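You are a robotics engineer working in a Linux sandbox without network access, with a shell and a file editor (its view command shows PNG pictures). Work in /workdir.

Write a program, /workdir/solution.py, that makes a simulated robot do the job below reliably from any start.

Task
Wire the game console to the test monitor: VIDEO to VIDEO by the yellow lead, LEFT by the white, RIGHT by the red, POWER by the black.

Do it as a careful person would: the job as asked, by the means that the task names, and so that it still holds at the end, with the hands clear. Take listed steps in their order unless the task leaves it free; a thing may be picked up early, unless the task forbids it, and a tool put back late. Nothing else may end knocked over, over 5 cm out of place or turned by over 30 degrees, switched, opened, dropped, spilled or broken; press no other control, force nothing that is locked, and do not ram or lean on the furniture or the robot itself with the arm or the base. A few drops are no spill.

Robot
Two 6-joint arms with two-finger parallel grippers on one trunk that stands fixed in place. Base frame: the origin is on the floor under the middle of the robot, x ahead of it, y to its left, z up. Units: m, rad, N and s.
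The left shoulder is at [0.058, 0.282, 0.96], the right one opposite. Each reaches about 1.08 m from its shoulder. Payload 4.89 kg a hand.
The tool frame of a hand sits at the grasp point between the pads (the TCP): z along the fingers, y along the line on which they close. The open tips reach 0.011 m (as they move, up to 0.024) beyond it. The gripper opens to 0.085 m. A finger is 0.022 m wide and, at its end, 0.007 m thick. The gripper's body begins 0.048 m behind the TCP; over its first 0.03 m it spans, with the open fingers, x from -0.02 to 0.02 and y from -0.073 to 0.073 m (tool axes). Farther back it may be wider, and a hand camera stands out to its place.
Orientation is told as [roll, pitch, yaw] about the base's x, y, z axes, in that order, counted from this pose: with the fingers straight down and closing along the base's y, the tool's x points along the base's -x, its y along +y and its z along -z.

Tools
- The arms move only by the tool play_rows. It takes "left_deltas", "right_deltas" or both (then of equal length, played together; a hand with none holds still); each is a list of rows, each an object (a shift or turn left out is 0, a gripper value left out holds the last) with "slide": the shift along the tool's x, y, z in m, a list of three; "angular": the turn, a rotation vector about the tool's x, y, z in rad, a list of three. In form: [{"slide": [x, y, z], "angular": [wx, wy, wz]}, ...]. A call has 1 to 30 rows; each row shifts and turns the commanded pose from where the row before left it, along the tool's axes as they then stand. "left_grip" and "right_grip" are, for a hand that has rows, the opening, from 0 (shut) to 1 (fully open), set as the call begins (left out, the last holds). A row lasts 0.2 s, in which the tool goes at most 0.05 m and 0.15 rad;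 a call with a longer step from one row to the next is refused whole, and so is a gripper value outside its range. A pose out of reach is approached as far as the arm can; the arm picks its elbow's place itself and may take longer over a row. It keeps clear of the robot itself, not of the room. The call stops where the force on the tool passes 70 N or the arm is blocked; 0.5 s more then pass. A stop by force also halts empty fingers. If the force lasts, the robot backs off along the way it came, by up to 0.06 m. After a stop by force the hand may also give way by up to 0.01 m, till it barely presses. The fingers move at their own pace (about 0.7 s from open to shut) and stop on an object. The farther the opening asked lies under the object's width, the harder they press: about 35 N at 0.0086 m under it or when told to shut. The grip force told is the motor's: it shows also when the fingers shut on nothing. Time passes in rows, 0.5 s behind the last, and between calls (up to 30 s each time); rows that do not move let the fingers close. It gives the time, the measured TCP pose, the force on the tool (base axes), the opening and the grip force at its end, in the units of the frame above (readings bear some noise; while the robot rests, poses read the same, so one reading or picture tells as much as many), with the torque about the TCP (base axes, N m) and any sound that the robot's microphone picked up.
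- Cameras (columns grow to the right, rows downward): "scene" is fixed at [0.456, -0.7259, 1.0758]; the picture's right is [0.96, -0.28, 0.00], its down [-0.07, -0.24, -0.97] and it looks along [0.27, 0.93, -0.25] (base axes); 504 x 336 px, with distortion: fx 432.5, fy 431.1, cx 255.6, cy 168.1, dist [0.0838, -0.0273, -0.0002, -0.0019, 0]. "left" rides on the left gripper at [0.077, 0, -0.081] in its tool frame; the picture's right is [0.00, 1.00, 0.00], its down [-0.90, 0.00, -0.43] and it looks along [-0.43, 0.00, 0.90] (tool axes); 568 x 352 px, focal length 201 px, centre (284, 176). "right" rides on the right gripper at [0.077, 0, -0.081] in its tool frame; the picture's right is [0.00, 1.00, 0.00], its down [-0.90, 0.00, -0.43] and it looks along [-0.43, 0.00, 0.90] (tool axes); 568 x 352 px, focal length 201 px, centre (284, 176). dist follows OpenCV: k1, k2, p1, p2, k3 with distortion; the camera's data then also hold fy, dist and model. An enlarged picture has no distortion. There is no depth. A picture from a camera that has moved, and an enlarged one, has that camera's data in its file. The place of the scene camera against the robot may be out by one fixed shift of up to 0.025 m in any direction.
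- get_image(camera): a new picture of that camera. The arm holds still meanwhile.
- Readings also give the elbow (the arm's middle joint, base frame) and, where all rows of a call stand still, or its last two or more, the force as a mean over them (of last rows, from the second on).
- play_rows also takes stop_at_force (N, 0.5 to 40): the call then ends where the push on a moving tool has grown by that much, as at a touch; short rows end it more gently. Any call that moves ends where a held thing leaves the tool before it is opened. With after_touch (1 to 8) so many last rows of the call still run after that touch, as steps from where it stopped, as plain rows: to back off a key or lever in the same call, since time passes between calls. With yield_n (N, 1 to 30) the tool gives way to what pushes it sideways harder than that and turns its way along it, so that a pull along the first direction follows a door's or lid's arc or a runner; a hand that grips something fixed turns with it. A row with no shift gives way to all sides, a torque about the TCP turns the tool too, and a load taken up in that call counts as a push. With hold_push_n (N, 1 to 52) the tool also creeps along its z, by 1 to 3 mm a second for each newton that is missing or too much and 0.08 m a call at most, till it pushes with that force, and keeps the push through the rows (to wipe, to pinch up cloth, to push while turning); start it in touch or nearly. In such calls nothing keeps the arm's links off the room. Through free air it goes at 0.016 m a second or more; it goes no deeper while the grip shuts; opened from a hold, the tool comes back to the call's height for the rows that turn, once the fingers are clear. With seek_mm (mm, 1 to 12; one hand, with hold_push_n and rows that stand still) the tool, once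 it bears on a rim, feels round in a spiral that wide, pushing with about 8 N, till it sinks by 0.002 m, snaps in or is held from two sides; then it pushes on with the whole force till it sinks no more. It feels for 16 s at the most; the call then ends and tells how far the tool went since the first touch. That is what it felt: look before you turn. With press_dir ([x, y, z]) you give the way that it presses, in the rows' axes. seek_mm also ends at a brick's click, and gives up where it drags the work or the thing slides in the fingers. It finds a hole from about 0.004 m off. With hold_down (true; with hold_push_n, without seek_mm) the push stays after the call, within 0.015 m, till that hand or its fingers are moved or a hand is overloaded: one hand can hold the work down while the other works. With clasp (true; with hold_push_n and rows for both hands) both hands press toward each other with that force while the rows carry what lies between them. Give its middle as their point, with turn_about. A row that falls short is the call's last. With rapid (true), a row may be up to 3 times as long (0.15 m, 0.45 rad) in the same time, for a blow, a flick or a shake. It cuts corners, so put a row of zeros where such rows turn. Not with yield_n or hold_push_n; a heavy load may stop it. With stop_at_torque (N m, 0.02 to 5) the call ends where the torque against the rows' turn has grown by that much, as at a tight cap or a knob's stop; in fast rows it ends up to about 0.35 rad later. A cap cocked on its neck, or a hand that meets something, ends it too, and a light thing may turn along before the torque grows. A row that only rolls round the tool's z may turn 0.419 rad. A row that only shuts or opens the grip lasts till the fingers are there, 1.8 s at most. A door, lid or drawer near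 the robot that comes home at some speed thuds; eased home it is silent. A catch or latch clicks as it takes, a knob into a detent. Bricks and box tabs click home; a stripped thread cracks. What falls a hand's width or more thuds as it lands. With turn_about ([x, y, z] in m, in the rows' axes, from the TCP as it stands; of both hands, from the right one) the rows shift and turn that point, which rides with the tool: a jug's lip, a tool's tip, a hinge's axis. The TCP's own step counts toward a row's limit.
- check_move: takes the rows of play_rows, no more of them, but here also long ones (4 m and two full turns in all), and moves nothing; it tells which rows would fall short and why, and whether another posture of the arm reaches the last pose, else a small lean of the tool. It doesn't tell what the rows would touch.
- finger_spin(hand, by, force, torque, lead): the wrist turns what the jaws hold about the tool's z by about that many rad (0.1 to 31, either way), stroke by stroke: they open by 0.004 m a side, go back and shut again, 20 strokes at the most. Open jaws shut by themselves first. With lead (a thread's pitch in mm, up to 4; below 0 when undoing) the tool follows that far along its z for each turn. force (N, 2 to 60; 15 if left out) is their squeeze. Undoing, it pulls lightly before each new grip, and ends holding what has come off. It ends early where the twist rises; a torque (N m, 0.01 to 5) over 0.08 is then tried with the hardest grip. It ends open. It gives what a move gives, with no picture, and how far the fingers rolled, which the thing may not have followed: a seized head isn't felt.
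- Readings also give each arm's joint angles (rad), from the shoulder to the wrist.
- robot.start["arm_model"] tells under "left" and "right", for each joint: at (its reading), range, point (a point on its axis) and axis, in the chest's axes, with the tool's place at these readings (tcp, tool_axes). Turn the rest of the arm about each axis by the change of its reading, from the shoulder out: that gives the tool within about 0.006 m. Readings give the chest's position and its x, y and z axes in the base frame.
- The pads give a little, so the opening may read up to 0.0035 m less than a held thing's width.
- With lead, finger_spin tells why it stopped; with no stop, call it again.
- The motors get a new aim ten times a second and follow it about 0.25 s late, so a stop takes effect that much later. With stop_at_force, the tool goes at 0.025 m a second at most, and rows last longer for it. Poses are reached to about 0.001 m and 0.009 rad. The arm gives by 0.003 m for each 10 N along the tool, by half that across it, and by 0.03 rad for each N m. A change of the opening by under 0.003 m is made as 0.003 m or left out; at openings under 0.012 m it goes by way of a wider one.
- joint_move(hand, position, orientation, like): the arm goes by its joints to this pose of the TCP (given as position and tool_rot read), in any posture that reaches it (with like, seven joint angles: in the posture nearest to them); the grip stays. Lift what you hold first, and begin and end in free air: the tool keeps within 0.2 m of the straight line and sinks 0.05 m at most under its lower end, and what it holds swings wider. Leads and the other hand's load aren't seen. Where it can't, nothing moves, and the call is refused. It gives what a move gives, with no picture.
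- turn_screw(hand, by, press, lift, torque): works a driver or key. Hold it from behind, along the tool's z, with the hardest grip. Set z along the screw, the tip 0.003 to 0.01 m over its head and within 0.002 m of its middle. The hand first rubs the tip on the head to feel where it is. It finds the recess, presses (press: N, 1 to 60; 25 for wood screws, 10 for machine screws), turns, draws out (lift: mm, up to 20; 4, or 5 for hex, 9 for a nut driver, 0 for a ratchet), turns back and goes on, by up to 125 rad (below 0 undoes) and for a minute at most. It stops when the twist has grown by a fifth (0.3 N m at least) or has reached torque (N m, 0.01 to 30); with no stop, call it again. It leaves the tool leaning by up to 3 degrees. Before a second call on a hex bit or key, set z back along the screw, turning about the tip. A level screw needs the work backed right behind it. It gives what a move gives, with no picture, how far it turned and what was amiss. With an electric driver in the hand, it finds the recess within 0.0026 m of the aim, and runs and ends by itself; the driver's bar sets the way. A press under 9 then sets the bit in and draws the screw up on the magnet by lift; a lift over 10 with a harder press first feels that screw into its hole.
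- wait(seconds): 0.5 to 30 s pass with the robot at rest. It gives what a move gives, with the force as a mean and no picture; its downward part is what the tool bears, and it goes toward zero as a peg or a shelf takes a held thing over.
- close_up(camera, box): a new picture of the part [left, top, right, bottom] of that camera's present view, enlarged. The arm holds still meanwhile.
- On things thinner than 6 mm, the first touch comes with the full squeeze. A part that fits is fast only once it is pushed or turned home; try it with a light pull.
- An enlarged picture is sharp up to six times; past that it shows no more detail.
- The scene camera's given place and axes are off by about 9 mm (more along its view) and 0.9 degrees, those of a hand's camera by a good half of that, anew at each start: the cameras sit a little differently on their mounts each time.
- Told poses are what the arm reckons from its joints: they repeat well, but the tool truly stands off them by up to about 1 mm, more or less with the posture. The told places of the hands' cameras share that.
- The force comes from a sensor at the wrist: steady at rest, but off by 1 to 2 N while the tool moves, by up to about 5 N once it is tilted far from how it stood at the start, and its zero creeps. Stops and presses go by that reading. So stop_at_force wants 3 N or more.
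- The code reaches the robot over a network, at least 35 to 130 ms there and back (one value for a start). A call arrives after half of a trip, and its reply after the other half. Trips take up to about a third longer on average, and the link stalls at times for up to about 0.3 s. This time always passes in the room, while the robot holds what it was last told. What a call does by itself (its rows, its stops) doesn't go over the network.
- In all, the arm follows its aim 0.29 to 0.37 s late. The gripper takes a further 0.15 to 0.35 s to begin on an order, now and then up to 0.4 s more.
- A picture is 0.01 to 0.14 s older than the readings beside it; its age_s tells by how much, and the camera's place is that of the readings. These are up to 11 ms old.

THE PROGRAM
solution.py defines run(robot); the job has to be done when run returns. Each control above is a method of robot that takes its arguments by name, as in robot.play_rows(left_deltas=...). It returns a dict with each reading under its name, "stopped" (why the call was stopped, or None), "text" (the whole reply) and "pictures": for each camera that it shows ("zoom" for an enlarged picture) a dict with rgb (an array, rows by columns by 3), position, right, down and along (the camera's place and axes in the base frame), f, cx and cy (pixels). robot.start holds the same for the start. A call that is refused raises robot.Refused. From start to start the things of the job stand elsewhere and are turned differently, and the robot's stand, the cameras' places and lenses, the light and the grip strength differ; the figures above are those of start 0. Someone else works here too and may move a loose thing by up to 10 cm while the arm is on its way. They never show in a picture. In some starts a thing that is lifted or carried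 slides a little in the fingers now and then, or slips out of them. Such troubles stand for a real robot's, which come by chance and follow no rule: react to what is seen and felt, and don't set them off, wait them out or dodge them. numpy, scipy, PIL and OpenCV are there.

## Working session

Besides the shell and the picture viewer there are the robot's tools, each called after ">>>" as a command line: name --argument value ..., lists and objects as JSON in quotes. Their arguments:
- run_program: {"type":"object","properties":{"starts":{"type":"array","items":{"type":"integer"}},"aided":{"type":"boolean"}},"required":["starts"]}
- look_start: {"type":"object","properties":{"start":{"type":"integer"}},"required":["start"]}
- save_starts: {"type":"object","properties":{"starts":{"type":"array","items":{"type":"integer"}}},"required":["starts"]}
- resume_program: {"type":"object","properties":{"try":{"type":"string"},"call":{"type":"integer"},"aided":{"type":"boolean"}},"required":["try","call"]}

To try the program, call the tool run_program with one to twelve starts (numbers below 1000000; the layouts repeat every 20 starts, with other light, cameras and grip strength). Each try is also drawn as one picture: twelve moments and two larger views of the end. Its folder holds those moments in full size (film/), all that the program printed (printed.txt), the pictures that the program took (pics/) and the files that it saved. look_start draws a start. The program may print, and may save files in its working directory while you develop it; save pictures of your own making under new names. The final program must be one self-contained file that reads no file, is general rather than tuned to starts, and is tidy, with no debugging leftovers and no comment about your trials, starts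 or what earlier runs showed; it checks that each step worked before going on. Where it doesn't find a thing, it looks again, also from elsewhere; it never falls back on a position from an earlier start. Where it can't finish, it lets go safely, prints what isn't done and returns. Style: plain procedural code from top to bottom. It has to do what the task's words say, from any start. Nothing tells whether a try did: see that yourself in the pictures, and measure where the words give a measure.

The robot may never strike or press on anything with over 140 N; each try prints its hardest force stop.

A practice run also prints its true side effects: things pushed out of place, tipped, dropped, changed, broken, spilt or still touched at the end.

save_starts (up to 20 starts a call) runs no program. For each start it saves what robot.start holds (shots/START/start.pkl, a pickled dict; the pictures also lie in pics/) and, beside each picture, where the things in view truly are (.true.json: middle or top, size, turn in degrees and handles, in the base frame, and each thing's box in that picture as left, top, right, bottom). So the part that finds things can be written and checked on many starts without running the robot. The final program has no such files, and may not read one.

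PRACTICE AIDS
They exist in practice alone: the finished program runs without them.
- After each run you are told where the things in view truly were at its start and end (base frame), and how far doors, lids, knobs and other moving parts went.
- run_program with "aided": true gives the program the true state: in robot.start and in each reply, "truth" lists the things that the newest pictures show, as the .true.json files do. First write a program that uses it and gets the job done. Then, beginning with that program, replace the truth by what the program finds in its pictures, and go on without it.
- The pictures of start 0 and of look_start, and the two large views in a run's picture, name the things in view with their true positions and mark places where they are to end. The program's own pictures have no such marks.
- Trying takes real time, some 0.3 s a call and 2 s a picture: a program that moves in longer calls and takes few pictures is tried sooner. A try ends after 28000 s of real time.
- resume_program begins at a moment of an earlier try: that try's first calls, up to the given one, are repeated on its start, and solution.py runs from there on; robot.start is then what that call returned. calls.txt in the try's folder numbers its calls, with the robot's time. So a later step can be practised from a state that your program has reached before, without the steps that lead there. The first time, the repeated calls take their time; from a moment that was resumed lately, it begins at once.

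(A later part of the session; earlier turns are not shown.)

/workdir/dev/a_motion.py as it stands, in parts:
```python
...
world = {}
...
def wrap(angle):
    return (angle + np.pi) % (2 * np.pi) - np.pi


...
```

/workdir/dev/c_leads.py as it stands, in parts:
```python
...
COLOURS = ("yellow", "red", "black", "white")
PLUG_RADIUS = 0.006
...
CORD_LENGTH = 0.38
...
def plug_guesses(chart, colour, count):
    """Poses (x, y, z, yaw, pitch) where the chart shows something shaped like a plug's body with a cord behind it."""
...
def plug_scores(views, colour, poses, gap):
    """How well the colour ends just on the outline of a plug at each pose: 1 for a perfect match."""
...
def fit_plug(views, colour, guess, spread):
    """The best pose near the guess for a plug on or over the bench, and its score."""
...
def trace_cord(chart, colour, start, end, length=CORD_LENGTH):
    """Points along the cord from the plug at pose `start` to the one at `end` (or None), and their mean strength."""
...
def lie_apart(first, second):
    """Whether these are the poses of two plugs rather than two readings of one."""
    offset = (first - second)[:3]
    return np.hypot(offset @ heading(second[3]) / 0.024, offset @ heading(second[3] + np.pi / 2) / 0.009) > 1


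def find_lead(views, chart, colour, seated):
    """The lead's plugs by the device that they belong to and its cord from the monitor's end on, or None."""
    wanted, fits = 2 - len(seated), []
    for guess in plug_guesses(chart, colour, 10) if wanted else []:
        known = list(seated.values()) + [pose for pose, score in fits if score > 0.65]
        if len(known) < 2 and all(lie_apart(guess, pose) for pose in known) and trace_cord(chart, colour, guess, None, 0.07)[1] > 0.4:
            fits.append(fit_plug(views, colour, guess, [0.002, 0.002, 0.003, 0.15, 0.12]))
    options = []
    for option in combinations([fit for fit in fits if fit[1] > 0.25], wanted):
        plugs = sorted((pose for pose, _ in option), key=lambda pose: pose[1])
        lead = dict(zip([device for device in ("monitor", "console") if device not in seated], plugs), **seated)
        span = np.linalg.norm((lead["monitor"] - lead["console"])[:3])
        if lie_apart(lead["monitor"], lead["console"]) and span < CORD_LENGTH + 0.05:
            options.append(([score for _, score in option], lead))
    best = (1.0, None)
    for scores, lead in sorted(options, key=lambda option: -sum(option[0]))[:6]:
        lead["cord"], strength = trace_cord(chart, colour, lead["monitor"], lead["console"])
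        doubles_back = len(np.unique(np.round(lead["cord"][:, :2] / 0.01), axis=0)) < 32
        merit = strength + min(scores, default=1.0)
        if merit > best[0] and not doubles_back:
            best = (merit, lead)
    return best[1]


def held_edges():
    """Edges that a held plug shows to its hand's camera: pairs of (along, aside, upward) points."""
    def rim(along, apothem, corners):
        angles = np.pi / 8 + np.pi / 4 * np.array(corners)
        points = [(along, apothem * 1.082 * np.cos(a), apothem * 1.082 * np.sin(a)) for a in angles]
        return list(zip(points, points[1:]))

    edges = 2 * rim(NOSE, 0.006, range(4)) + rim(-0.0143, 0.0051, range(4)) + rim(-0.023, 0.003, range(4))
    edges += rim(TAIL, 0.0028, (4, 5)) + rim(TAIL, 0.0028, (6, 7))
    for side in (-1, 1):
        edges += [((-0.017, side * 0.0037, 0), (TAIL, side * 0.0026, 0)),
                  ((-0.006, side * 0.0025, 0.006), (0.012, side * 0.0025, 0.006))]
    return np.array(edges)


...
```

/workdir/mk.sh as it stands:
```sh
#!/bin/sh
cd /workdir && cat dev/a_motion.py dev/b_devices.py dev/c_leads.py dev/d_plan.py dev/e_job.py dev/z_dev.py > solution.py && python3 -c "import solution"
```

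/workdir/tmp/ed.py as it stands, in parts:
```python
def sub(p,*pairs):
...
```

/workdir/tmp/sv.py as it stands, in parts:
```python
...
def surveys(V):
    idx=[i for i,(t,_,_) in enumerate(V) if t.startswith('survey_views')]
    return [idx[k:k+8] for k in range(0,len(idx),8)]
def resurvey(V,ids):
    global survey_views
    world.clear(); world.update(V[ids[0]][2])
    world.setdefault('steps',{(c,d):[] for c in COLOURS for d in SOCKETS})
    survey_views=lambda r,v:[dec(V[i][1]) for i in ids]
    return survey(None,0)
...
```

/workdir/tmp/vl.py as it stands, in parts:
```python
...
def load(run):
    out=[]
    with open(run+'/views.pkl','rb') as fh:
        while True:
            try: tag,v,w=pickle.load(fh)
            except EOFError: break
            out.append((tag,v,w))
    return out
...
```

```bash
cd /workdir && cat dev/e_job.py dev/z_dev.py
```

```text
# ---------------------------------------------------------------- handling

def backed_off(pose, distance):
    tip, axes = pose
    return tip - distance * axes[:, 2], axes


def raised(pose, height):
    """The pose with its tip at this height over the bench."""
    return np.append(pose[0][:2], world["table"] + height), pose[1]


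def slide(robot, hand, shift, step, **options):
    """Shift the commanded pose along a line; unlike move, this keeps a push that is already there."""
    count = max(1, int(np.ceil(np.linalg.norm(shift) / step)))
    return play(robot, {hand: [{"slide": (tip_pose(hand)[1].T @ shift / count).tolist()}] * count}, **options)


def reach_in(robot, hand, pose, opening, furthest_y):
    """Take one hand to a pose over the bench while the other makes room for work as far over as `furthest_y`."""
    other, middle = OTHER[hand], bench_middle()
    y = SIDE[other] * max(SIDE[other] * tip_pose(other)[0][1], SIDE[other] * furthest_y + 0.4)
    aside = np.array([middle[0] - 0.2, y, middle[2] + 0.22])
    move_both(robot, {hand: [pose], other: [(aside, tool_axes(0, 0))]}, {hand: opening}, settle=1)


def let_go(robot, hand, opening=PLUG_OPENINGS[0]):
    set_opening(robot, hand, opening)
    clear = backed_off(tip_pose(hand), 0.06)
    above = raised(clear, 0.13)
    above[0][0] = min(above[0][0], bench_middle()[0] - 0.1)
    move(robot, hand, [clear, above], step=0.03)


def seat_console(robot):
    """Ease the light console back against the rail behind it, so that it stands firm under a plug's push."""
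    place = world["devices"]["console"]
    inward, axes = heading(place[3]), tool_axes(place[3])
    front = (place[:3] - 0.018 * inward, axes)
    hand = hand_for([front, (place[:3] + 0.02 * inward, axes)]) or "left"
    reach_in(robot, hand, backed_off(front, 0.06), 0.076, place[1])
    move(robot, hand, [front], step=0.03)
    slide(robot, hand, 0.09 * inward, 0.003, stop_at_force=24)
    touch = tip_pose(hand)[0]
    move(robot, hand, [(touch - 0.015 * inward, axes), (touch + [-0.08, 0.0, 0.04], axes)], settle=1)
    follow_device("console", [look_at(robot, hand, touch + 0.008 * inward, 2.0)])
    world["rail"] = world["devices"]["console"][0]
    print("seated", place, world["devices"]["console"], touch)


def take_plug(robot, hand, leads, views, colour, device, goal_y):
    """Look closely at the plug and grip it. Return how it sits in the fingers, or None."""
    pose, beads = leads[colour][device], obstacles(leads, colour, device, 8)
    _, along, opening = best_plug_grasp(pose, beads)
    furthest = min(pose[1], goal_y) if hand == "left" else max(pose[1], goal_y)
    reach_in(robot, hand, backed_off(plug_grasp(pose, along), 0.06), opening, furthest)
    close = add_colour_maps(look_at(robot, hand, pose[:3], 3.5), 0.002)
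    pose, _ = fit_plug([close] * 3 + views, colour, pose, [0.001, 0.001, 0.001, 0.05, 0.05])
    seen = plug_scores([close], colour, pose[None], 0.0012)[0]
    print("   close look", pose, round(seen, 2))
    if seen < 0.3:
        return None
    if pose[2] < world["table"] + PLUG_RADIUS + 0.0025 and abs(pose[4]) < 0.12:
        pose[2], pose[4] = world["table"] + PLUG_RADIUS, 0.0
    grasp = plug_grasp(pose, along)
    move(robot, hand, [backed_off(grasp, 0.018)], step=0.025)
    move(robot, hand, [grasp], step=0.005, stop_at_force=6)
    if np.linalg.norm(tip_pose(hand)[0] - grasp[0]) < 0.003:
        set_opening(robot, hand, 0.0)
        if abs(readings[hand + "_opening"] - 0.0119) < 0.0009:
            tip, axes = tip_pose(hand)
            centre, axis = np.array([pose[:3] - tip, plug_axis(pose)]) @ axes @ plug_frame(LEAN).T
            return np.array([centre[0], 0.0, centre[2], np.arctan2(axis[2], axis[0])])
    let_go(robot, hand, opening)
    return None


def holding(hand):
    return readings[hand + "_opening"] > 0.009


def carrying_pose(held, pose):
    """The tool pose that puts the held plug's pin where it would be at this level pose."""
    axes = tool_axes(pose[3], np.clip(LEAN - held[3], 0.38, 0.7))
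    pin = held[:3] @ plug_frame(LEAN) + 0.026 * plug_frame(LEAN - held[3])[0]
    return pose[:3] + 0.026 * heading(pose[3]) - axes @ pin, axes


def lift(hand, height):
    """Poses that draw the held plug back, out of a socket or from under a cord on its pin, and then up."""
    tip, axes = tip_pose(hand)
    in_socket = tip[0] > bench_middle()[0] - 0.035 and tip[2] > world["table"] + 0.025
    clear = (tip - [0.025, 0.0, 0.0], axes) if in_socket else backed_off((tip, axes), 0.025)
    above = raised(clear, max(height, clear[0][2] - world["table"]))
    above[0][0] = min(above[0][0], bench_middle()[0] - 0.075)
    return [clear, above]


def lay_down(robot, hand, held, pose):
    """Carry the held plug to a pose on the bench."""
    down = carrying_pose(held, pose)
    down[0][2] = max(down[0][2], world["table"] + 0.0065)
    move(robot, hand, lift(hand, 0.055) + [raised(down, 0.05), raised(down, 0.018)], step=0.025)
    move(robot, hand, [down], step=0.005, stop_at_force=5)


def pull_free(robot, leads, colour, device):
    """Draw a plug that can't be taken as it lies to a free place, by its cord."""
    plan = plan_pull(leads, colour, device)
    print("   pull", None if plan is None else (plan[0], plan[1][0], plan[2][0]))
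    if plan is None:
        return False
    hand, grasp, end = plan
    ys = (grasp[0][1], end[0][1])
    reach_in(robot, hand, backed_off(grasp, 0.06), CORD_OPENING, min(ys) if hand == "left" else max(ys))
    close = add_colour_maps(look_at(robot, hand, grasp[0], 3.5), 0.002)
    across = grasp[0] + 0.002 * UP + np.outer(np.linspace(-0.006, 0.006, 25), grasp[1][:, 1])
    print("   cord seen", sample(close, close[colour], across[None]).round(1))
    if sample(close, close[colour], across[None]).max() < 0.2:
        return False
    move(robot, hand, [backed_off(grasp, 0.012)], step=0.025)
    move(robot, hand, [grasp], step=0.003, stop_at_force=5)
    set_opening(robot, hand, 0.0)
    if 0.001 < readings[hand + "_opening"] < 0.0055:
        move(robot, hand, [backed_off(grasp, 0.004), backed_off(end, 0.004), raised(end, 0.003)], step=0.015)
    let_go(robot, hand, CORD_OPENING)
    return True


def push_home(robot, hand, home, inward):
    """Push the held plug toward its socket until it snaps in or is stopped. Return whether it snapped."""
    earlier = len(world["sounds"])
    for limit in (18, 24, 27):
        short = (home - tip_pose(hand)[0]) @ inward
        stopped = slide(robot, hand, max(short + 0.004, 0.004) * inward, 0.0015, stop_at_force=limit)
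        short, heard = (home - tip_pose(hand)[0]) @ inward, world["sounds"][earlier:]
        print("   push short", round(short, 4), force(hand), heard, bool(stopped))
        if "snap" in heard or stopped and short > 0.0085 or not holding(hand):
            break
    return "snap" in heard and "pop" not in heard


def plug_in(robot, hand, held, colour, device):
    """Carry the held plug to its socket and push it home. Return whether that worked; the hand still holds it."""
    seat = seated_pose(colour, device)
    tip, axes = carrying_pose(held, seat)
    trailing = heading(seat[3] + (np.pi / 2 if device == "monitor" else -np.pi / 2))
    lookout = raised((tip - 0.055 * heading(seat[3]) + 0.04 * trailing, axes), 0.078)
    if move(robot, hand, lift(hand, 0.06) + [lookout], step=0.025, settle=1) or not holding(hand):
        return False
    before = socket_point(device, colour)
    print("   rings", follow_device(device, [look_at(robot, hand, socket_point(device, colour), 3.0)]), socket_point(device, colour) - before)
    seat, pin, slack = seated_pose(colour, device), PIN[colour][0], 0.002
    inward, across = heading(seat[3]), heading(seat[3] + np.pi / 2)
    for aside, above in ((0, 0), (0, 0), (0, 1), (0, -1), (1, 0), (-1, 0), (0, 2), (0, -2)):
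        for _ in range(3):
            fitted, fit = fit_held(look_at(robot, hand, tip_pose(hand)[0], 5.0), held, slack)
            print("   held", held * [1e3, 1e3, 1e3, 57.3], fitted * [1e3, 1e3, 1e3, 57.3], round(fit, 2))
            held[:] = fitted if fit > 0.5 else held
            home, axes = carrying_pose(held, seat)
            home += 0.001 * (aside * across + above * UP)
            front = home - (pin + 0.005) * inward
            error = front - tip_pose(hand)[0]
            if not holding(hand) or abs(LEAN - held[3] - 0.54) > 0.22:
                return False
            if np.linalg.norm(error - (error @ inward) * inward) < 0.0005:
                break
            move(robot, hand, [(front - 0.004 * inward, axes), (front, axes)], step=0.02, settle=1)
        print("   front error", tip_pose(hand)[0] - front)
        if push_home(robot, hand, home, inward):
            slide(robot, hand, min(force(hand) @ inward + 2.0, 0.0) / 3000 * inward, 0.005)
            return True
        ahead = (home - tip_pose(hand)[0]) @ inward - pin + 0.0007
        if abs(ahead) < 0.005:
            held[[0, 2]] += ahead * np.array([1.0, -0.5])
            slack = 0.0007
        slide(robot, hand, front - tip_pose(hand)[0] + min(force(hand) @ inward, 0.0) / 3000 * inward, 0.005)
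    return False


def see_to(robot, leads, views, colour, device):
    """One step toward getting this plug into its socket. Return how it went, as one of STEP_COSTS."""
    pose, steps = leads[colour][device], world["steps"][colour, device]
    pulls_spent = len(steps) >= 4 and all("pulled" in step for step in steps[-4:])
    if not (is_free(leads, colour, device) or pulls_spent) or steps[-2:] == ["missed", "missed"]:
        return "pulled" if pull_free(robot, leads, colour, device) else "not pulled"
    seat, onward = seated_pose(colour, device), 1.0 if device == "console" else -1.0
    halfway = socket_point(FAR_END[device], colour) + [-0.2, 0.16 * onward, 0.0]
    rest = resting_place(leads, colour, device, np.append(halfway, 0.9 * onward))
    hand = hand_for([plug_grasp(pose), plug_grasp(seat)])
    relay = hand is None or drags_other_plug(leads, colour, device) and onward * (rest[1] - pose[1]) > 0.04
    if relay:
        hand = hand_for([plug_grasp(pose), plug_grasp(rest)])
    print("  ", "relay" if relay else "direct", hand, pose, rest)
    held = take_plug(robot, hand, leads, views, colour, device, (rest if relay else seat)[1]) if hand else None
    if held is None:
        return "missed"
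    if not relay and plug_in(robot, hand, held, colour, device):
        world["home"].add((colour, device))
    elif holding(hand):
        lay_down(robot, hand, held, rest if relay else resting_place(leads, colour, device, seat - [0.19, 0, 0, 0, 0]))
    let_go(robot, hand)
    return "moved" if relay or (colour, device) in world["home"] else "missed"


def run(robot):
    begin(robot)
    world.update(home=set(), steps={(colour, device): [] for colour in COLOURS for device in SOCKETS})
    if not (find_devices(robot) and calibrate(robot)):
        print("Not done: the sockets of the console and the monitor weren't found; no lead is wired.")
        return
    seat_console(robot)
    variant = 0
    for _ in range(30):
        leads, views = survey(robot, variant)
        end = next_end(leads)
        print("survey", len(world["home"]), " ".join(c[0] + d[0].upper() + "?"[is_free(leads, c, d):] for c, d in loose_ends(leads)), "lost:", [c for c in COLOURS if c not in leads], "->", end)
        world["leads"] = leads
        if len(world["home"]) == 8:
            break
        if world["devices"]["console"][0] < world["rail"] - 0.005:
            seat_console(robot)
        elif end is None:
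            variant += 1
        else:
            world["steps"][end].append(see_to(robot, leads, views, *end))
            variant += world["steps"][end][-1] in ("missed", "not pulled")
    for colour in COLOURS:
        for device in SOCKETS:
            if (colour, device) not in world["home"]:
                print(f"Not done: the {colour} lead isn't plugged into the {device}.")


# ---- development wrapper
import pickle as _pickle, time as _time, copy as _copy
_views = []
_take = take_view
def take_view(robot, hand, centre=None, zoom=1.0):
    v = _take(robot, hand, centre, zoom)
    import inspect
    tag = "/".join(f.function for f in inspect.stack()[1:4] if f.function not in ("look_at", "run", "_run0"))
    v["id"] = len(_views)
    _views.append(0)
    with open("views.pkl", "ab") as fh:
        _pickle.dump((tag, dict(v, rgb=cv2.imencode(".png", v["rgb"].astype(np.uint8))[1]), _copy.deepcopy({k: x for k, x in world.items() if k != "maps"})), fh)
    return v
_run0 = run
class _Proxy:
    def __init__(self, robot):
        self._r = robot; self.start = robot.start; self.Refused = robot.Refused; self.n = 0; self.fh = open("calls.log", "w")
    def __getattr__(self, name):
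        f = getattr(self._r, name)
        def call(**kw):
            r = f(**kw); self.n += 1
            import inspect
            who = "<".join(x.function for x in inspect.stack()[1:6] if x.function not in ("play", "move", "run", "_run0", "take_view", "<module>"))
            line = f"{self.n} t={r.get('time_s')} v={len(_views)} {name} {who} " + str({k: (len(v) if 'deltas' in k else np.round(v, 3).tolist()) for k, v in kw.items() if k not in ('box', 'camera')})
            if name == "play_rows":
                for h in HANDS:
                    if h + "_deltas" in kw:
                        ro = r[h + "_tool_rot"]; ax = tool_axes(ro[2], -ro[1], ro[0])
                        line += f" | {h} {np.round(np.array(r[h + '_position']) + TIP * ax[:, 2], 4).tolist()} {ro} F{r[h + '_contact_force']} o{r[h + '_opening']}"
                line += " " + " ".join(l[:90] for l in r["text"].split("\n") if not l.startswith(("left", "right", "time_s", "chest")))
            if "truth" in r:
                with open("truth.pkl", "ab") as fh: _pickle.dump((len(_views), r["truth"]), fh)
            self.fh.write(line + "\n"); self.fh.flush()
            return r
        return call
def run(robot):
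    t = _time.time()
    np.set_printoptions(precision=4, suppress=True, linewidth=200)
    _run0(_Proxy(robot))
    print("real", round(_time.time() - t), "cpu", round(_time.process_time()))
```

```bash
cd /workdir && cat dev/b_devices.py && cat tmp/sv.py tmp/t11.py tmp/ed.py tmp/vl.py
```

```text
# ---------------------------------------------------------------- the devices

def socket_point(device, colour, place=None):
    """Middle of a socket. A device's place is x, y, z of its socket row's middle, and its heading."""
    place = world["devices"][device] if place is None else place
    return place[:3] + SOCKETS[device][colour] * heading(place[3] + np.pi / 2)


def panel_points(centre, yaw, across, upward):
    return centre + across[..., None] * heading(yaw + np.pi / 2) + upward[..., None] * UP


def ring_colour(rgb):
    r, g, b = rgb + 4.0
    if r > 1.7 * g and r > 1.7 * b:
        return "red"
    if min(r, g) > 1.6 * b:
        return "yellow"
    return "green" if g > 1.3 * r else "plain"


def measure_ring(view, centre, yaw, reach=0.003):
    """The pixel at the middle of the free ring near `centre`, or None if it doesn't show whole."""
    angles = np.linspace(0, 2 * np.pi, 32, endpoint=False)
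    spokes = np.stack([np.cos(angles), np.sin(angles)], 1)
    for span in (reach, 0.002, 0.002):
        radii = RING_RADIUS + np.arange(-span, span + 1e-6, 0.0001)
        profiles = sample(view, view["rgb"], panel_points(centre, yaw, spokes[:, :1] * radii, spokes[:, 1:] * radii)).max(2)
        drop = -ndimage.gaussian_filter1d(profiles, 4, axis=1, order=1, mode="nearest")
        edge = radii[drop.argmax(1)]
        good = (drop.max(1) > 0.4 * np.percentile(drop.max(1), 75)) & (profiles.min(1) > 0)
        design = np.column_stack([spokes, np.ones(32)])
        for limit in (0.002, 0.001, 0.0006):
            if good.sum() < 12:
                return None
            circle = np.linalg.lstsq(design[good], edge[good], rcond=None)[0]
            good &= np.abs(design @ circle - edge) < limit
        centre = panel_points(centre, yaw, circle[0], circle[1])
    contrast = np.median(profiles[:, :6]) / (np.median(profiles[:, -6:]) + 4.0)
    if good.sum() < 26 or contrast < 1.4 or abs(circle[2] - RING_RADIUS) > 0.0012:
        return None
    return project(view, centre)


def coloured_blobs(view):
    """Middles of the red and the yellow patches of a picture."""
    r, g, b = cv2.split(cv2.GaussianBlur(view["rgb"], (0, 0), 0.8) + 6.0)
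    blobs = {}
    for colour, mask in (("red", (r > 1.6 * g) & (r > 1.6 * b)), ("yellow", (g > 1.5 * b) & (r > g) & (r < 1.6 * g))):
        _, _, stats, middles = cv2.connectedComponentsWithStats(mask.astype(np.uint8))
        blobs[colour] = [m for m, s in zip(middles[1:], stats[1:]) if s[4] > 20 and s[2] < 2.5 * s[3] and s[3] < 2 * s[2]]
    return blobs


def search_device(view, device):
    """The device's place, from a red and a yellow patch with the other rings where they belong."""
    layout, blobs, best = SOCKETS[device], coloured_blobs(view), (0, None)
    for red in blobs["red"]:
        for yellow in blobs["yellow"]:
            rays = np.array([ray(view, red), ray(view, yellow)])
            if rays[:, 2].max() > -0.1:
                continue
            rays /= -rays[:, 2:]
            drop = (layout["yellow"] - layout["red"]) / max(np.linalg.norm(rays[1] - rays[0]), 1e-6)
            points = view["position"] + drop * rays
            along = unit(points[1] - points[0])
            place = np.append(points[0] - layout["red"] * along, np.arctan2(-along[0], along[1]))
            if abs(place[3]) > 0.8 or not 0.05 < drop < 0.6:
                continue
            rings = {c: measure_ring(view, socket_point(device, c, place), place[3]) for c in layout}
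            shades = {c: sample(view, view["rgb"], socket_point(device, c, place) + 0.006 * np.array([along, -along]))
                      .mean(0) for c in ("white", "black")}
            count = sum(pixel is not None for pixel in rings.values())
            white = ring_colour(shades["white"]) == "plain" and shades["white"].min() > 1.3 * shades["black"].min()
            if white and all(rings[c] is not None for c in ("red", "white", "yellow")) and count > best[0]:
                best = (count, place)
    return best[1]


def see_rings(view, reach=0.003):
    """(device, colour, pixel) of every free ring that shows whole."""
    found = [(device, colour, measure_ring(view, socket_point(device, colour), place[3], reach))
             for device, place in world["devices"].items() for colour in SOCKETS[device]]
    return [ring for ring in found if ring[2] is not None]


def find_devices(robot):
    """Look from further and further places until both socket rows are found."""
    for x, y, z in ((0.45, 0.14, 0.98), (0.55, 0.14, 0.99), (0.40, 0.28, 0.95), (0.35, 0.14, 0.90)):
        move_both(robot, {h: [(np.array([x, SIDE[h] * y, z]), tool_axes(0, 0.7))] for h in HANDS},
                  {h: FULL_OPENING for h in HANDS})
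        for column in (284, 170, 398):
            for hand, devices in (("left", ("console", "monitor")), ("right", ("monitor", "console"))):
                view = take_view(robot, hand, np.array([column, 140.0]), 2.2)
                for device in devices:
                    place = None if device in world["devices"] else search_device(view, device)
                    if place is not None:
                        world["devices"][device] = place
            if len(world["devices"]) == 2:
                return True
    return False


def see_seam(robot, hand):
    """(view, point, column): the dark seam between the shut fingers, where it truly is and where it shows."""
    tip, axes = tip_pose(hand)
    view = look_at(robot, hand, tip, 5.0)
    across, along = np.meshgrid(np.arange(-0.0055, 0.0056, 0.0001), np.linspace(-0.02, -0.004, 17))
    points = tip + np.stack([np.full_like(across, 0.011), across, along], -1) @ axes.T
    profile = ndimage.gaussian_filter1d(sample(view, view["rgb"], points).mean((0, 2)), 7, mode="nearest")
    darkest = 15 + profile[15:-15].argmin()
    return view, points[8, 55], project(view, points[8, darkest])[0]


def adjust(views, seams=()):
    """Fit the cameras' mounts and the devices' places to these (view, rings) pairs and finger seams."""
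    def unpack(x):
        mounts = dict(zip(HANDS, x[:12].reshape(2, 6)))
        return mounts, {device: np.insert(p, 2, x[18]) for device, p in zip(SOCKETS, x[12:18].reshape(2, 3))}

    def misfit(x):
        mounts, places = unpack(x)
        errors = [x[:12] / np.tile([0.01, 0.01, 0.01, 0.02, 0.02, 0.02], 2), (x[12:] - first[12:]) / 0.2]
        for view, rings in views:
            view = mounted(view, mounts[view["hand"]])
            errors += [(project(view, socket_point(d, c, places[d])) - pixel) * 300 / view["f"] for d, c, pixel in rings]
        for view, point, column in seams:
            errors.append((project(mounted(view, mounts[view["hand"]]), point)[:1] - column) * 1500 / view["f"])
        return np.concatenate(errors)

    first = np.concatenate([world["mounts"][h] for h in HANDS] + [world["devices"][d][[0, 1, 3]] for d in SOCKETS]
                           + [[np.mean([p[2] for p in world["devices"].values()])]])
    fit = least_squares(misfit, first, loss="soft_l1", x_scale=0.01)
    world["mounts"], world["devices"] = unpack(fit.x)
    world["table"] = fit.x[18] - SOCKET_HEIGHT


def find_again(device, views):
    """Search the surroundings for a device that has been moved, by the upper arcs of its rings, which no plug hides."""
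    place, angles = world["devices"][device], np.linspace(0.2, np.pi - 0.2, 5)
    middles = np.array(list(SOCKETS[device].values()))[:, None]
    tints = np.array([RING_TINTS[colour] for colour in SOCKETS[device]])
    facing = [(view, np.log(cv2.GaussianBlur(view["rgb"], (0, 0), view["f"] / 300) + 8.0)) for view in views
              if sample(view, view["rgb"], place[None, None, :3], -1.0).min() >= 0]

    def score(changes, coarse):
        radii = RING_RADIUS + np.array([-1.0, 1.0])[:, None, None] * (0.0015 + 0.002 * coarse)
        across, upward = middles + radii * np.cos(angles), radii * np.sin(angles) + 0 * middles
        left = np.column_stack([-np.sin(place[3] + changes[:, 2]), np.cos(place[3] + changes[:, 2]), 0 * changes[:, 2]])
        points = place[:3] + changes * [1, 1, 0] + across.reshape(-1, 1, 1) * left + upward.reshape(-1, 1, 1) * UP
        match = np.zeros(len(changes))
        for view, image in facing:
            inside, outside = sample(view, image, points, 2.0).reshape(2, len(tints), len(angles), -1, 3)
            signs = np.einsum("rapc,rc->rap", inside - outside, tints)
            match += np.prod(0.1 + np.sqrt(np.maximum(signs, 0)).mean(1), axis=0)
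        return match

    grids = [np.mgrid[-0.12:0.12:0.003, -0.12:0.12:0.003, yaw:yaw + 1].reshape(3, -1).T for yaw in np.arange(-0.45, 0.46, 0.06)]
    scores = np.concatenate([score(grid, 1.0) for grid in grids])
    change, _ = best_fit(score, np.vstack(grids)[scores.argmax()], [0.002, 0.002, 0.04])
    return place + np.insert(change, 2, 0.0)


def follow_device(device, views):
    """Bring the device's place up to date from its free rings in these views. Return whether any was seen."""
    def rings_at(place, reach):
        found = [(view, colour, measure_ring(view, socket_point(device, colour, place), place[3], reach))
                 for view in views for colour in SOCKETS[device] if (colour, device) not in world["home"]]
        return [ring for ring in found if ring[2] is not None]

    def misfit(change):
        moved = place + np.insert(change, 2, 0.0)
        return np.concatenate([change / [0.02, 0.02, 0.05]] + [
            (project(view, socket_point(device, colour, moved)) - pixel) * 300 / view["f"] for view, colour, pixel in rings])

    place = world["devices"][device]
    rings = rings_at(place, 0.003)
    if not rings and any((colour, device) not in world["home"] for colour in SOCKETS[device]):
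        found = find_again(device, views)
        place = found if np.linalg.norm((found - place) * [0.5, 1, 0, 0.05]) > 0.004 else place
        rings = rings_at(place, 0.005)
    if rings:
        change = least_squares(misfit, np.zeros(3), loss="soft_l1", x_scale=0.01).x
        world["devices"][device] = place + np.insert(change, 2, 0.0)
    return bool(rings)


def calibrate(robot):
    """Find how each hand's camera sits on its mount, by viewing the rings from six poses."""
    views = []
    nearest = dict(zip(HANDS, sorted(SOCKETS, key=lambda d: -world["devices"][d][1])))
    for back, aside, above, yaw, lean in ((0.15, 0.02, 0.09, 0.0, 0.5), (0.15, 0.06, 0.08, -0.6, 0.5),
                                          (0.15, 0.07, 0.08, 0.45, 0.5), (0.15, 0.02, 0.11, 0.0, 0.05),
                                          (0.15, 0.02, 0.10, 0.0, 0.85), (0.08, 0.0, 0.03, 0.0, LEAN)):
        poses = {}
        for hand in HANDS:
            place = world["devices"][nearest[hand]]
            poses[hand] = [(place[:3] + [-back, SIDE[hand] * aside, above], tool_axes(SIDE[hand] * yaw, lean))]
        move_both(robot, poses, settle=2)
        for hand in HANDS:
            device = nearest[hand]
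            view = look_at(robot, hand, world["devices"][device][:3], 2.0)
            place = search_device(view, device)
            known = world["devices"][device]
            if place is not None and np.linalg.norm(place[:3] - known[:3]) < 0.04:
                rings = [(device, c, measure_ring(view, socket_point(device, c, place), place[3])) for c in SOCKETS[device]]
                views.append((view, [ring for ring in rings if ring[2] is not None]))
            else:
                views.append((view, see_rings(view, 0.005)))
        adjust(views)
    play(robot, {hand: [{}] * 3 for hand in HANDS}, {hand: 0.0 for hand in HANDS})
    adjust([(view, see_rings(mounted(view, world["mounts"][view["hand"]]))) for view, _ in views],
           [see_seam(robot, hand) for hand in HANDS])
    return all(sum(len(rings) > 1 for view, rings in views if view["hand"] == hand) >= 4 for hand in HANDS)


# python3 tmp/sv.py RUN [survey numbers]: top views (first survey picture pair) with the traces of the current code
import sys,time,json; sys.path.insert(0,'tmp')
from vl import *
exec(''.join(open(f'dev/{n}.py').read() for n in ('a_motion','b_devices','c_leads','d_plan','e_job')))
np.set_printoptions(precision=4,suppress=True,linewidth=200)
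def surveys(V):
    idx=[i for i,(t,_,_) in enumerate(V) if t.startswith('survey_views')]
    return [idx[k:k+8] for k in range(0,len(idx),8)]
def resurvey(V,ids):
    global survey_views
    world.clear(); world.update(V[ids[0]][2])
    world.setdefault('steps',{(c,d):[] for c in COLOURS for d in SOCKETS})
    survey_views=lambda r,v:[dec(V[i][1]) for i in ids]
    return survey(None,0)
def topview(views,z=0.006,res=0.0012):
    m=bench_middle(); x=m[0]+0.01-np.arange(0,0.36,res); y=m[1]+0.42-np.arange(0,0.82,res)
    P=np.stack(np.broadcast_arrays(x[:,None],y[None],m[2]+z),-1)
    im=np.zeros(P.shape); best=np.full(P.shape[:2],9.)
    for v in views:
        d=np.linalg.norm(P[...,:2]-v['position'][:2],axis=-1)+9*(sample(v,v['seen'],P)<0.99)+0.3*(v['position'][0]>m[0]-0.26)
        k=d<best; im[k]=sample(v,v['rgb'],P)[k]; best=np.minimum(best,d)
    return np.ascontiguousarray(im.clip(0,255).astype(np.uint8)),lambda p:np.stack([(y[0]-p[...,1])/res,(x[0]-p[...,0])/res],-1).round().astype(np.int32)
PAL={'yellow':(255,140,0),'red':(255,0,255),'black':(0,90,255),'white':(0,200,0)}
def draw(leads,views):
    im,px=topview(views)
    for c,l in leads.items():
        for p in px(l['cord'][::2]): im[np.clip(p[1],0,im.shape[0]-1),np.clip(p[0],0,im.shape[1]-1)]=PAL[c]; cv2.circle(im,tuple(map(int,p)),1,PAL[c],-1)
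        for d in SOCKETS:
            if (c,d) not in world['home']:
                a=px(l[d][:3]); b=px(l[d][:3]+0.035*plug_axis(l[d])); cv2.arrowedLine(im,tuple(map(int,a)),tuple(map(int,b)),PAL[c],1)
    return im
if __name__=='__main__':
    V=load(sys.argv[1]); S=surveys(V); ks=[int(a) for a in sys.argv[2:]] or range(len(S)); ims=[]
    for k in ks:
        leads,views=resurvey(V,S[k]); ims.append(draw(leads,views))
    mont(ims,2,labels=[f'{k}:{S[k][0]}' for k in ks])
import sys; sys.path.insert(0,'tmp')
from sv import *
for run in sys.argv[1:]:
    V=load(run); S=surveys(V)
    for k in range(0,len(S),2):
        t=time.time(); leads,views=resurvey(V,S[k]); e=next_end(leads)
        print(run[-7:],k,[c[0] for c in COLOURS if c not in leads]," ".join(c[0] + d[0].upper() + "?"[is_free(leads, c, d):] for c, d in loose_ends(leads)),e,round(time.time()-t,1))
        if e and not is_free(leads,*e):
            p=plan_pull(leads,*e); print('   ',p and (p[0],p[1][0],p[2][0]))
def sub(p,*pairs):
    s=open(p).read()
    for a,b in pairs:
        if isinstance(a,tuple):
            i=s.index(a[0]); j=s.index(a[1],i) if a[1] else len(s); s=s[:i]+b+s[j:]
        else:
            assert s.count(a)==1,(p,a,s.count(a)); s=s.replace(a,b)
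    open(p,'w').write(s)
import pickle, cv2, numpy as np
def load(run):
    out=[]
    with open(run+'/views.pkl','rb') as fh:
        while True:
            try: tag,v,w=pickle.load(fh)
            except EOFError: break
            out.append((tag,v,w))
    return out
def dec(v):
    return dict(v,rgb=cv2.imdecode(v['rgb'],1).astype(np.float32))
def mont(ims,cols,sc=1.0,out='tmp/m.png',labels=None):
    h=max(i.shape[0] for i in ims); w=max(i.shape[1] for i in ims); o=[]
    for k,i in enumerate(ims):
        c=np.zeros((h,w,3),np.uint8); i=np.clip(i,0,255).astype(np.uint8)
        c[:i.shape[0],:i.shape[1]]=i[...,::-1] if i.ndim==3 else i[...,None]
        if sc!=1: c=cv2.resize(c,None,fx=sc,fy=sc,interpolation=cv2.INTER_AREA if sc<1 else cv2.INTER_CUBIC)
        if labels: cv2.putText(c,str(labels[k]),(3,14),0,0.5,(0,255,0),1)
        o.append(c)
    while len(o)%cols: o.append(np.zeros_like(o[0]))
    cv2.imwrite(out,np.vstack([np.hstack(o[i:i+cols]) for i in range(0,len(o),cols)]))
if __name__=='__main__':
    import sys
    V=load(sys.argv[1]); ids=[int(a) for a in sys.argv[4:]]
    mont([dec(V[i][1])['rgb'] for i in ids],int(sys.argv[2]),float(sys.argv[3]),labels=ids)
```

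```bash
cd /workdir && ls runs runs/010_start105 && grep -v "held\|front error\|doubt\|cord seen\|rings" runs/010_start105/printed.txt | cut -c1-200 | head -120; nproc
```

```text
runs:
002_start0
003_start0
004_start0
005_start0
005_start6
006_start0
006_start6
007_start11
007_start13
007_start16
007_start17
007_start18
007_start3
007_start6
007_start7
008_start3
008_start6
009_start13
009_start16
009_start18
009_start6
010_start101
010_start102
010_start104
010_start105
010_start107
010_start108
010_start109
010_start110

runs/010_start105:
calls.log
calls.txt
film
film.png
pics
printed.txt
solution.py
views.pkl
seated [0.7373 0.1233 0.7747 0.0452] [0.7436 0.1236 0.7747 0.0425] [0.736  0.1228 0.7745]
survey 0 yC yM rC rM bC bM wC wM lost: [] -> ('black', 'console')
   direct left [ 0.6557  0.1337  0.7461 -0.2148 -0.0075] [0.5464 0.1135 0.7467 0.9    0.    ]
   close look [ 0.6554  0.1335  0.7461 -0.234   0.0198] 0.94
   push short -0.0011 [-7.8  3.8  0. ]  False
   push short -0.005 [-7.6  3.4 -0.4]  False
   push short -0.0073 [-11.5   4.7   2.2]  False
   push short -0.0011 [-7.2  4.2 -1.3]  False
   push short -0.0051 [-8.5  4.5  0.5]  False
   push short -0.0086 [-9.1  3.7  0.5]  heard: snap False
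survey 1 yC yM rC rM bM wC wM? lost: [] -> ('red', 'console')
   direct left [ 0.6505 -0.0308  0.7465  0.1795  0.0087] [ 0.5494 -0.0185  0.7467  0.9     0.    ]
   close look [ 0.6507 -0.0312  0.7464  0.1784  0.0035] 0.98
   push short 0.0013 [-12.8   0.8   1.3]  heard: snap False
survey 2 yC yM rM bM wC wM? lost: [] -> ('black', 'monitor')
   direct left [ 0.6387  0.0693  0.7459 -0.6215  0.0015] [ 0.5799 -0.0131  0.7467 -0.9     0.    ]
   close look [ 0.6385  0.0694  0.746  -0.6317  0.0165] 0.91
   push short 0.0013 [-13.5   2.7   3.1]  heard: snap False
survey 3 yC yM rM wC wM lost: [] -> ('red', 'monitor')
   direct right [ 0.6702 -0.1039  0.7462 -0.2823  0.0055] [ 0.565  -0.1152  0.7467 -0.9     0.    ]
   close look [ 0.67   -0.1041  0.7462 -0.2843  0.0083] 0.98
   push short 0.0004 [-9.2 -0.1  2.3]  heard: snap False
survey 4 yC? yM? wC wM lost: [] -> ('white', 'monitor')
   relay left [ 0.6592  0.2158  0.7487 -0.1789 -0.0018] [ 0.5501  0.0339  0.7467 -0.9     0.    ]
   close look [ 0.659   0.2157  0.748  -0.1736 -0.0451] 0.93
survey 4 yC? yM? wC wM lost: [] -> ('white', 'console')
   direct left [ 0.6775  0.2763  0.7482  0.3121 -0.0301] [0.55   0.0997 0.7467 0.9    0.    ]
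   close look [ 0.6777  0.2764  0.7479  0.3249 -0.0867] 0.96
   push short 0.0021 [-2.   1.9  1.2]  heard: snap True
survey 5 yC? yM? wM lost: [] -> ('white', 'monitor')
   direct right [ 0.5527  0.0148  0.7485 -1.2867  0.0032] [ 0.5346 -0.0562  0.7467 -0.9     0.    ]
   close look [ 0.5525  0.0148  0.7484 -1.271  -0.0719] 0.85
   push short 0.0011 [-14.8  -2.8   2.4]  heard: snap False
survey 6 yC? yM lost: [] -> ('yellow', 'console')
   pull ('right', array([ 0.6648, -0.1932,  0.7471]), array([ 0.6533, -0.2209,  0.7471]))
survey 6 yC yM lost: [] -> ('yellow', 'console')
   relay right [ 0.6659 -0.2577  0.746  -0.8266 -0.0122] [0.52   0.0107 0.7467 0.9    0.    ]
   close look [ 0.6654 -0.2578  0.7466 -0.8276 -0.047 ] 0.95
survey 6 yC yM lost: [] -> ('yellow', 'monitor')
   direct right [ 0.4634 -0.1391  0.7478 -1.8961  0.0476] [ 0.535  -0.0421  0.7467 -0.9     0.    ]
   close look [ 0.4632 -0.1389  0.7473 -1.8988  0.0301] 0.98
   push short 0.0012 [-15.9  -2.3   2. ]  heard: snap False
survey 7 yC? lost: [] -> ('yellow', 'console')
   pull ('right', array([ 0.6553, -0.0524,  0.7456]), array([ 0.6091, -0.0333,  0.7456]))
survey 7 yC? lost: [] -> ('yellow', 'console')
   pull ('right', array([ 0.6417, -0.0456,  0.7518]), array([ 0.614 , -0.0341,  0.7518]))
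survey 7 yC? lost: [] -> ('yellow', 'console')
   pull ('right', array([ 0.6222, -0.0325,  0.749 ]), array([ 0.5954, -0.0971,  0.749 ]))
survey 7  lost: ['yellow'] -> None
survey 7 yC? lost: [] -> ('yellow', 'console')
   pull ('right', array([ 0.5129, -0.2713,  0.7433]), array([ 0.5014, -0.2436,  0.7433]))
survey 7 yC? lost: [] -> ('yellow', 'console')
   direct right [ 0.6118 -0.2469  0.7748  0.4696 -0.0056] [0.5349 0.0259 0.7467 0.9    0.    ]
   close look [ 0.6102 -0.2454  0.7767  0.5487  0.0579] 0.33
survey 7 yC? lost: [] -> ('yellow', 'console')
   pull ('right', array([ 0.4534, -0.1562,  0.7527]), array([ 0.4648, -0.1284,  0.7527]))
survey 7 yC? lost: [] -> ('yellow', 'console')
   pull ('right', array([ 0.4787, -0.133 ,  0.7412]), array([ 0.4141, -0.1598,  0.7412]))
survey 7 yC? lost: [] -> ('yellow', 'console')
   pull ('right', array([ 0.4815, -0.1403,  0.7412]), array([ 0.4353, -0.1595,  0.7412]))
survey 7  lost: ['yellow'] -> None
survey 7 yC? lost: [] -> ('yellow', 'console')
   pull ('right', array([ 0.4631, -0.1203,  0.7551]), array([ 0.4746, -0.1481,  0.7551]))
survey 7  lost: ['yellow'] -> None
survey 7 yC? lost: [] -> ('yellow', 'console')
   direct right [ 0.6261 -0.1529  0.752   0.1637 -0.3655] [ 0.4626 -0.0066  0.7467  0.9     0.    ]
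   close look [ 0.6276 -0.1596  0.7519  0.0298 -0.3246] 0.64
survey 7 yC? lost: [] -> ('yellow', 'console')
   pull ('right', array([ 0.4857, -0.1446,  0.7412]), array([ 0.4395, -0.1638,  0.7412]))
survey 7 yC? lost: [] -> ('yellow', 'console')
   pull ('right', array([ 0.4652, -0.1373,  0.7513]), array([ 0.4652, -0.1673,  0.7513]))
survey 7  lost: ['yellow'] -> None
survey 7 yC? lost: [] -> ('yellow', 'console')
   pull ('right', array([ 0.475 , -0.1428,  0.7412]), array([ 0.425 , -0.1428,  0.7412]))
survey 7  lost: ['yellow'] -> None
survey 7  lost: ['yellow'] -> None
survey 7  lost: ['yellow'] -> None
Not done: the yellow lead isn't plugged into the console.
real 1407 cpu 107
2
```

```bash
cd /workdir && python3 tmp/sv.py runs/010_start105 4 6 7 8 9 10
```

```text
      doubt -0.18  heard: snap
      doubt -0.12  heard: snap
      doubt -0.15  heard: snap
      doubt -0.15 
      doubt -0.13 
      doubt -0.07  heard: snap
```

View /workdir/tmp/m.png

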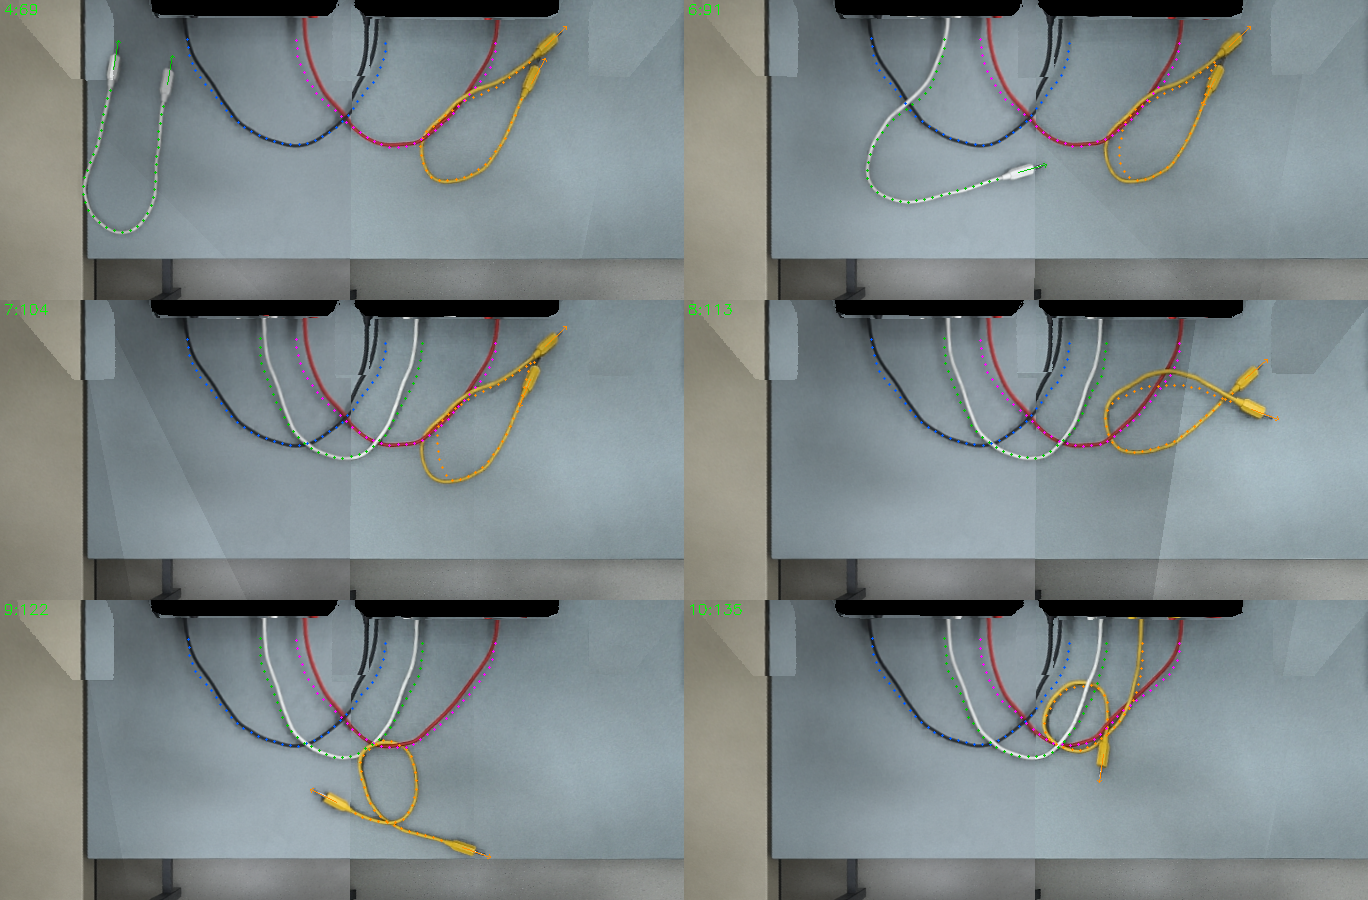

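```bash
cd /workdir && cat > tmp/p1.py <<'EOF'
import sys; sys.path.insert(0,'tmp')
from ed import sub
sub('dev/c_leads.py',
(("def find_lead(", "def held_edges"), '''def far_plug(views, chart, colour, near):
    """The pose and score of the plug that the cord leads to from the plug at `near`, even if it is half hidden."""
    path, _ = trace_cord(chart, colour, near, None, CORD_LENGTH + 0.045)
    ahead = path[-18:] - path[-22:-4]
    guesses = np.column_stack([path[-20:-2], np.arctan2(ahead[:, 1], ahead[:, 0]), np.zeros(len(ahead))])
    guesses[:, 2] = np.maximum(guesses[:, 2], world["table"] + PLUG_RADIUS)
    guess = guesses[plug_scores(views, colour, guesses, 0.0025).argmax()]
    return fit_plug(views, colour, guess, [0.003, 0.003, 0.003, 0.25, 0.12])


def plug_fits(views, chart, colour, seated):
    """(pose, score) of all that may be a loose plug of this colour, beside the `seated` ones."""
    fits = []
    for guess in plug_guesses(chart, colour, 10):
        sure = seated + [pose for pose, score in fits if score > 0.65]
        has_cord = len(sure) < 2 and trace_cord(chart, colour, guess, None, 0.07)[1] > 0.4
        if has_cord and all(lie_apart(guess, pose) for pose in sure):
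            fits.append(fit_plug(views, colour, guess, [0.002, 0.002, 0.003, 0.15, 0.12]))
    if len(seated) + sum(score > 0.8 for _, score in fits) < 2:
        starts = seated or [pose for pose, _ in sorted(fits, key=lambda fit: -fit[1])[:2]]
        fits += [far_plug(views, chart, colour, pose) for pose in starts]
    return [fit for fit in fits if fit[1] > 0.25]


def unwound(lead, loose):
    """The lead with its ends named, and their headings counted, so that turning both to 0 leaves no loop in its cord."""
    steps = np.diff(lead["cord"], axis=0)
    first, last = wrap(lead["monitor"][3]), wrap(lead["console"][3])
    course = np.unwrap(np.concatenate([[first + np.pi], np.arctan2(steps[:, 1], steps[:, 0]), [last]]))
    excess = 2 * np.pi * round((course[-1] - last) / (2 * np.pi))
    if excess > 0 and len(loose) == 2:
        return unwound({"monitor": lead["console"], "console": lead["monitor"], "cord": lead["cord"][::-1]}, loose)
    yaws = {"monitor": first, "console": last}
    with_excess = {"monitor": first - excess, "console": last + excess}
    for device in sorted(loose, key=lambda device: abs(with_excess[device]))[:1]:
        yaws[device] = with_excess[device]
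    return dict(lead, **{device: np.array([*lead[device][:3], yaws[device], lead[device][4]]) for device in loose})


def find_lead(views, chart, colour, seated):
    """The lead's plugs by the device that they belong to and its cord from the monitor's end on, or None."""
    loose = [device for device in ("monitor", "console") if device not in seated]
    options = []
    for option in combinations(plug_fits(views, chart, colour, list(seated.values())) if loose else [], len(loose)):
        lead = dict(zip(loose, (pose for pose, _ in option)), **seated)
        span = np.linalg.norm((lead["monitor"] - lead["console"])[:3])
        if lie_apart(lead["monitor"], lead["console"]) and span < CORD_LENGTH + 0.05:
            options.append(([score for _, score in option], lead))
    best = (1.0, None)
    for scores, lead in sorted(options, key=lambda option: -sum(option[0]))[:6]:
        lead["cord"], strength = trace_cord(chart, colour, lead["monitor"], lead["console"])
        doubles_back = len(np.unique(np.round(lead["cord"][:, :2] / 0.01), axis=0)) < 32
        merit = strength + min(scores, default=1.0)
        if merit > best[0] and not doubles_back:
            best = (merit, dict(unwound(lead, loose), merit=(strength, scores)))
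    return best[1]


'''))
EOF
python3 tmp/p1.py
cat > tmp/t12.py <<'EOF'
# all surveys of the runs: yaws and merits of loose ends
import sys; sys.path.insert(0,'tmp')
from sv import *
import io, contextlib
for arg in sys.argv[1:]:
    run,_,ks=arg.partition(':')
    V=load(run); S=surveys(V)
    for k in (eval(ks) if ks else range(len(S))):
        t=time.time()
        with contextlib.redirect_stdout(io.StringIO()): leads,views=resurvey(V,S[k])
        s=''
        for c,l in leads.items():
            lo=[d for d in ('monitor','console') if (c,d) not in world['home']]
            if lo:
                s+=f" {c[0]}[{l['merit'][0]:.2f} "+' '.join(f'{x:.2f}' for x in l['merit'][1])+"]"+' '.join(f"{d[0].upper()}{l[d][3]:+.1f}" for d in lo)+('X' if l['monitor'][1]>l['console'][1] else '')
        print(run[-7:],k,'LOST '+str([c[0] for c in COLOURS if c not in leads]) if len(leads)<4 else '',s,round(time.time()-t,1),flush=True)
EOF
python3 tmp/t12.py runs/010_start105:"range(3,14)" runs/010_start110:"range(4,12)"
```

```text
tart105 3   y[0.87 0.89 0.89]M-0.5 C-0.7 r[0.86 0.91]M-0.3 w[0.90 0.87 0.84]M-0.2 C-0.2 3.6
tart105 4   y[0.88 0.87 0.89]M-0.4 C-0.8X w[0.91 0.90 0.84]M-0.2 C-0.2 6.5
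tart105 5   y[0.89 0.88 0.86]M-0.4 C-0.8X w[0.90 0.80 0.83]M-1.1 C+0.3 3.8
tart105 6   y[0.87 0.86 0.58]M-0.8 C-3.6 w[0.92 0.79]M-1.3 3.1
tart105 7   y[0.88 0.88 0.86]M-0.4 C-0.8X 2.6
tart105 8   y[0.88 0.85 0.88]M-0.8 C-1.9X 1.5
tart105 9   y[0.90 0.94 0.89]M+4.4 C+1.1 1.3
tart105 10   y[0.86 0.75]C-3.3 1.5
tart105 11   y[0.84 0.86]C-2.9 1.4
tart105 12   y[0.87 0.85]C-2.6 1.2
tart105 13 LOST ['y']  5.5
tart110 4   y[0.89 0.87 0.87]M+0.4 C+0.4 b[0.92 0.78]M-0.7 w[0.82 0.76 0.81]M+0.1 C+0.1 2.6
tart110 5   y[0.89 0.86 0.86]M+0.4 C+0.4 w[0.85 0.80 0.44]M+0.1 C+0.1 2.5
tart110 6   y[0.91 0.89 0.88]M-0.2 C+1.3 w[0.85 0.81 0.30]M+0.3 C+0.1 2.7
tart110 7   y[0.91 0.90]C+1.4 w[0.84 0.82 0.44]M+0.1 C+0.1 2.5
tart110 8   w[0.85 0.80 0.29]M+0.3 C+0.1 2.3
tart110 9   w[0.92 0.36 0.51]M-1.2 C-15.7X 2.5
tart110 10   w[0.85 0.78 0.32]M+0.2 C+0.1 2.5
tart110 11   w[0.85 0.79 0.46]M+0.1 C+0.1 2.4
```

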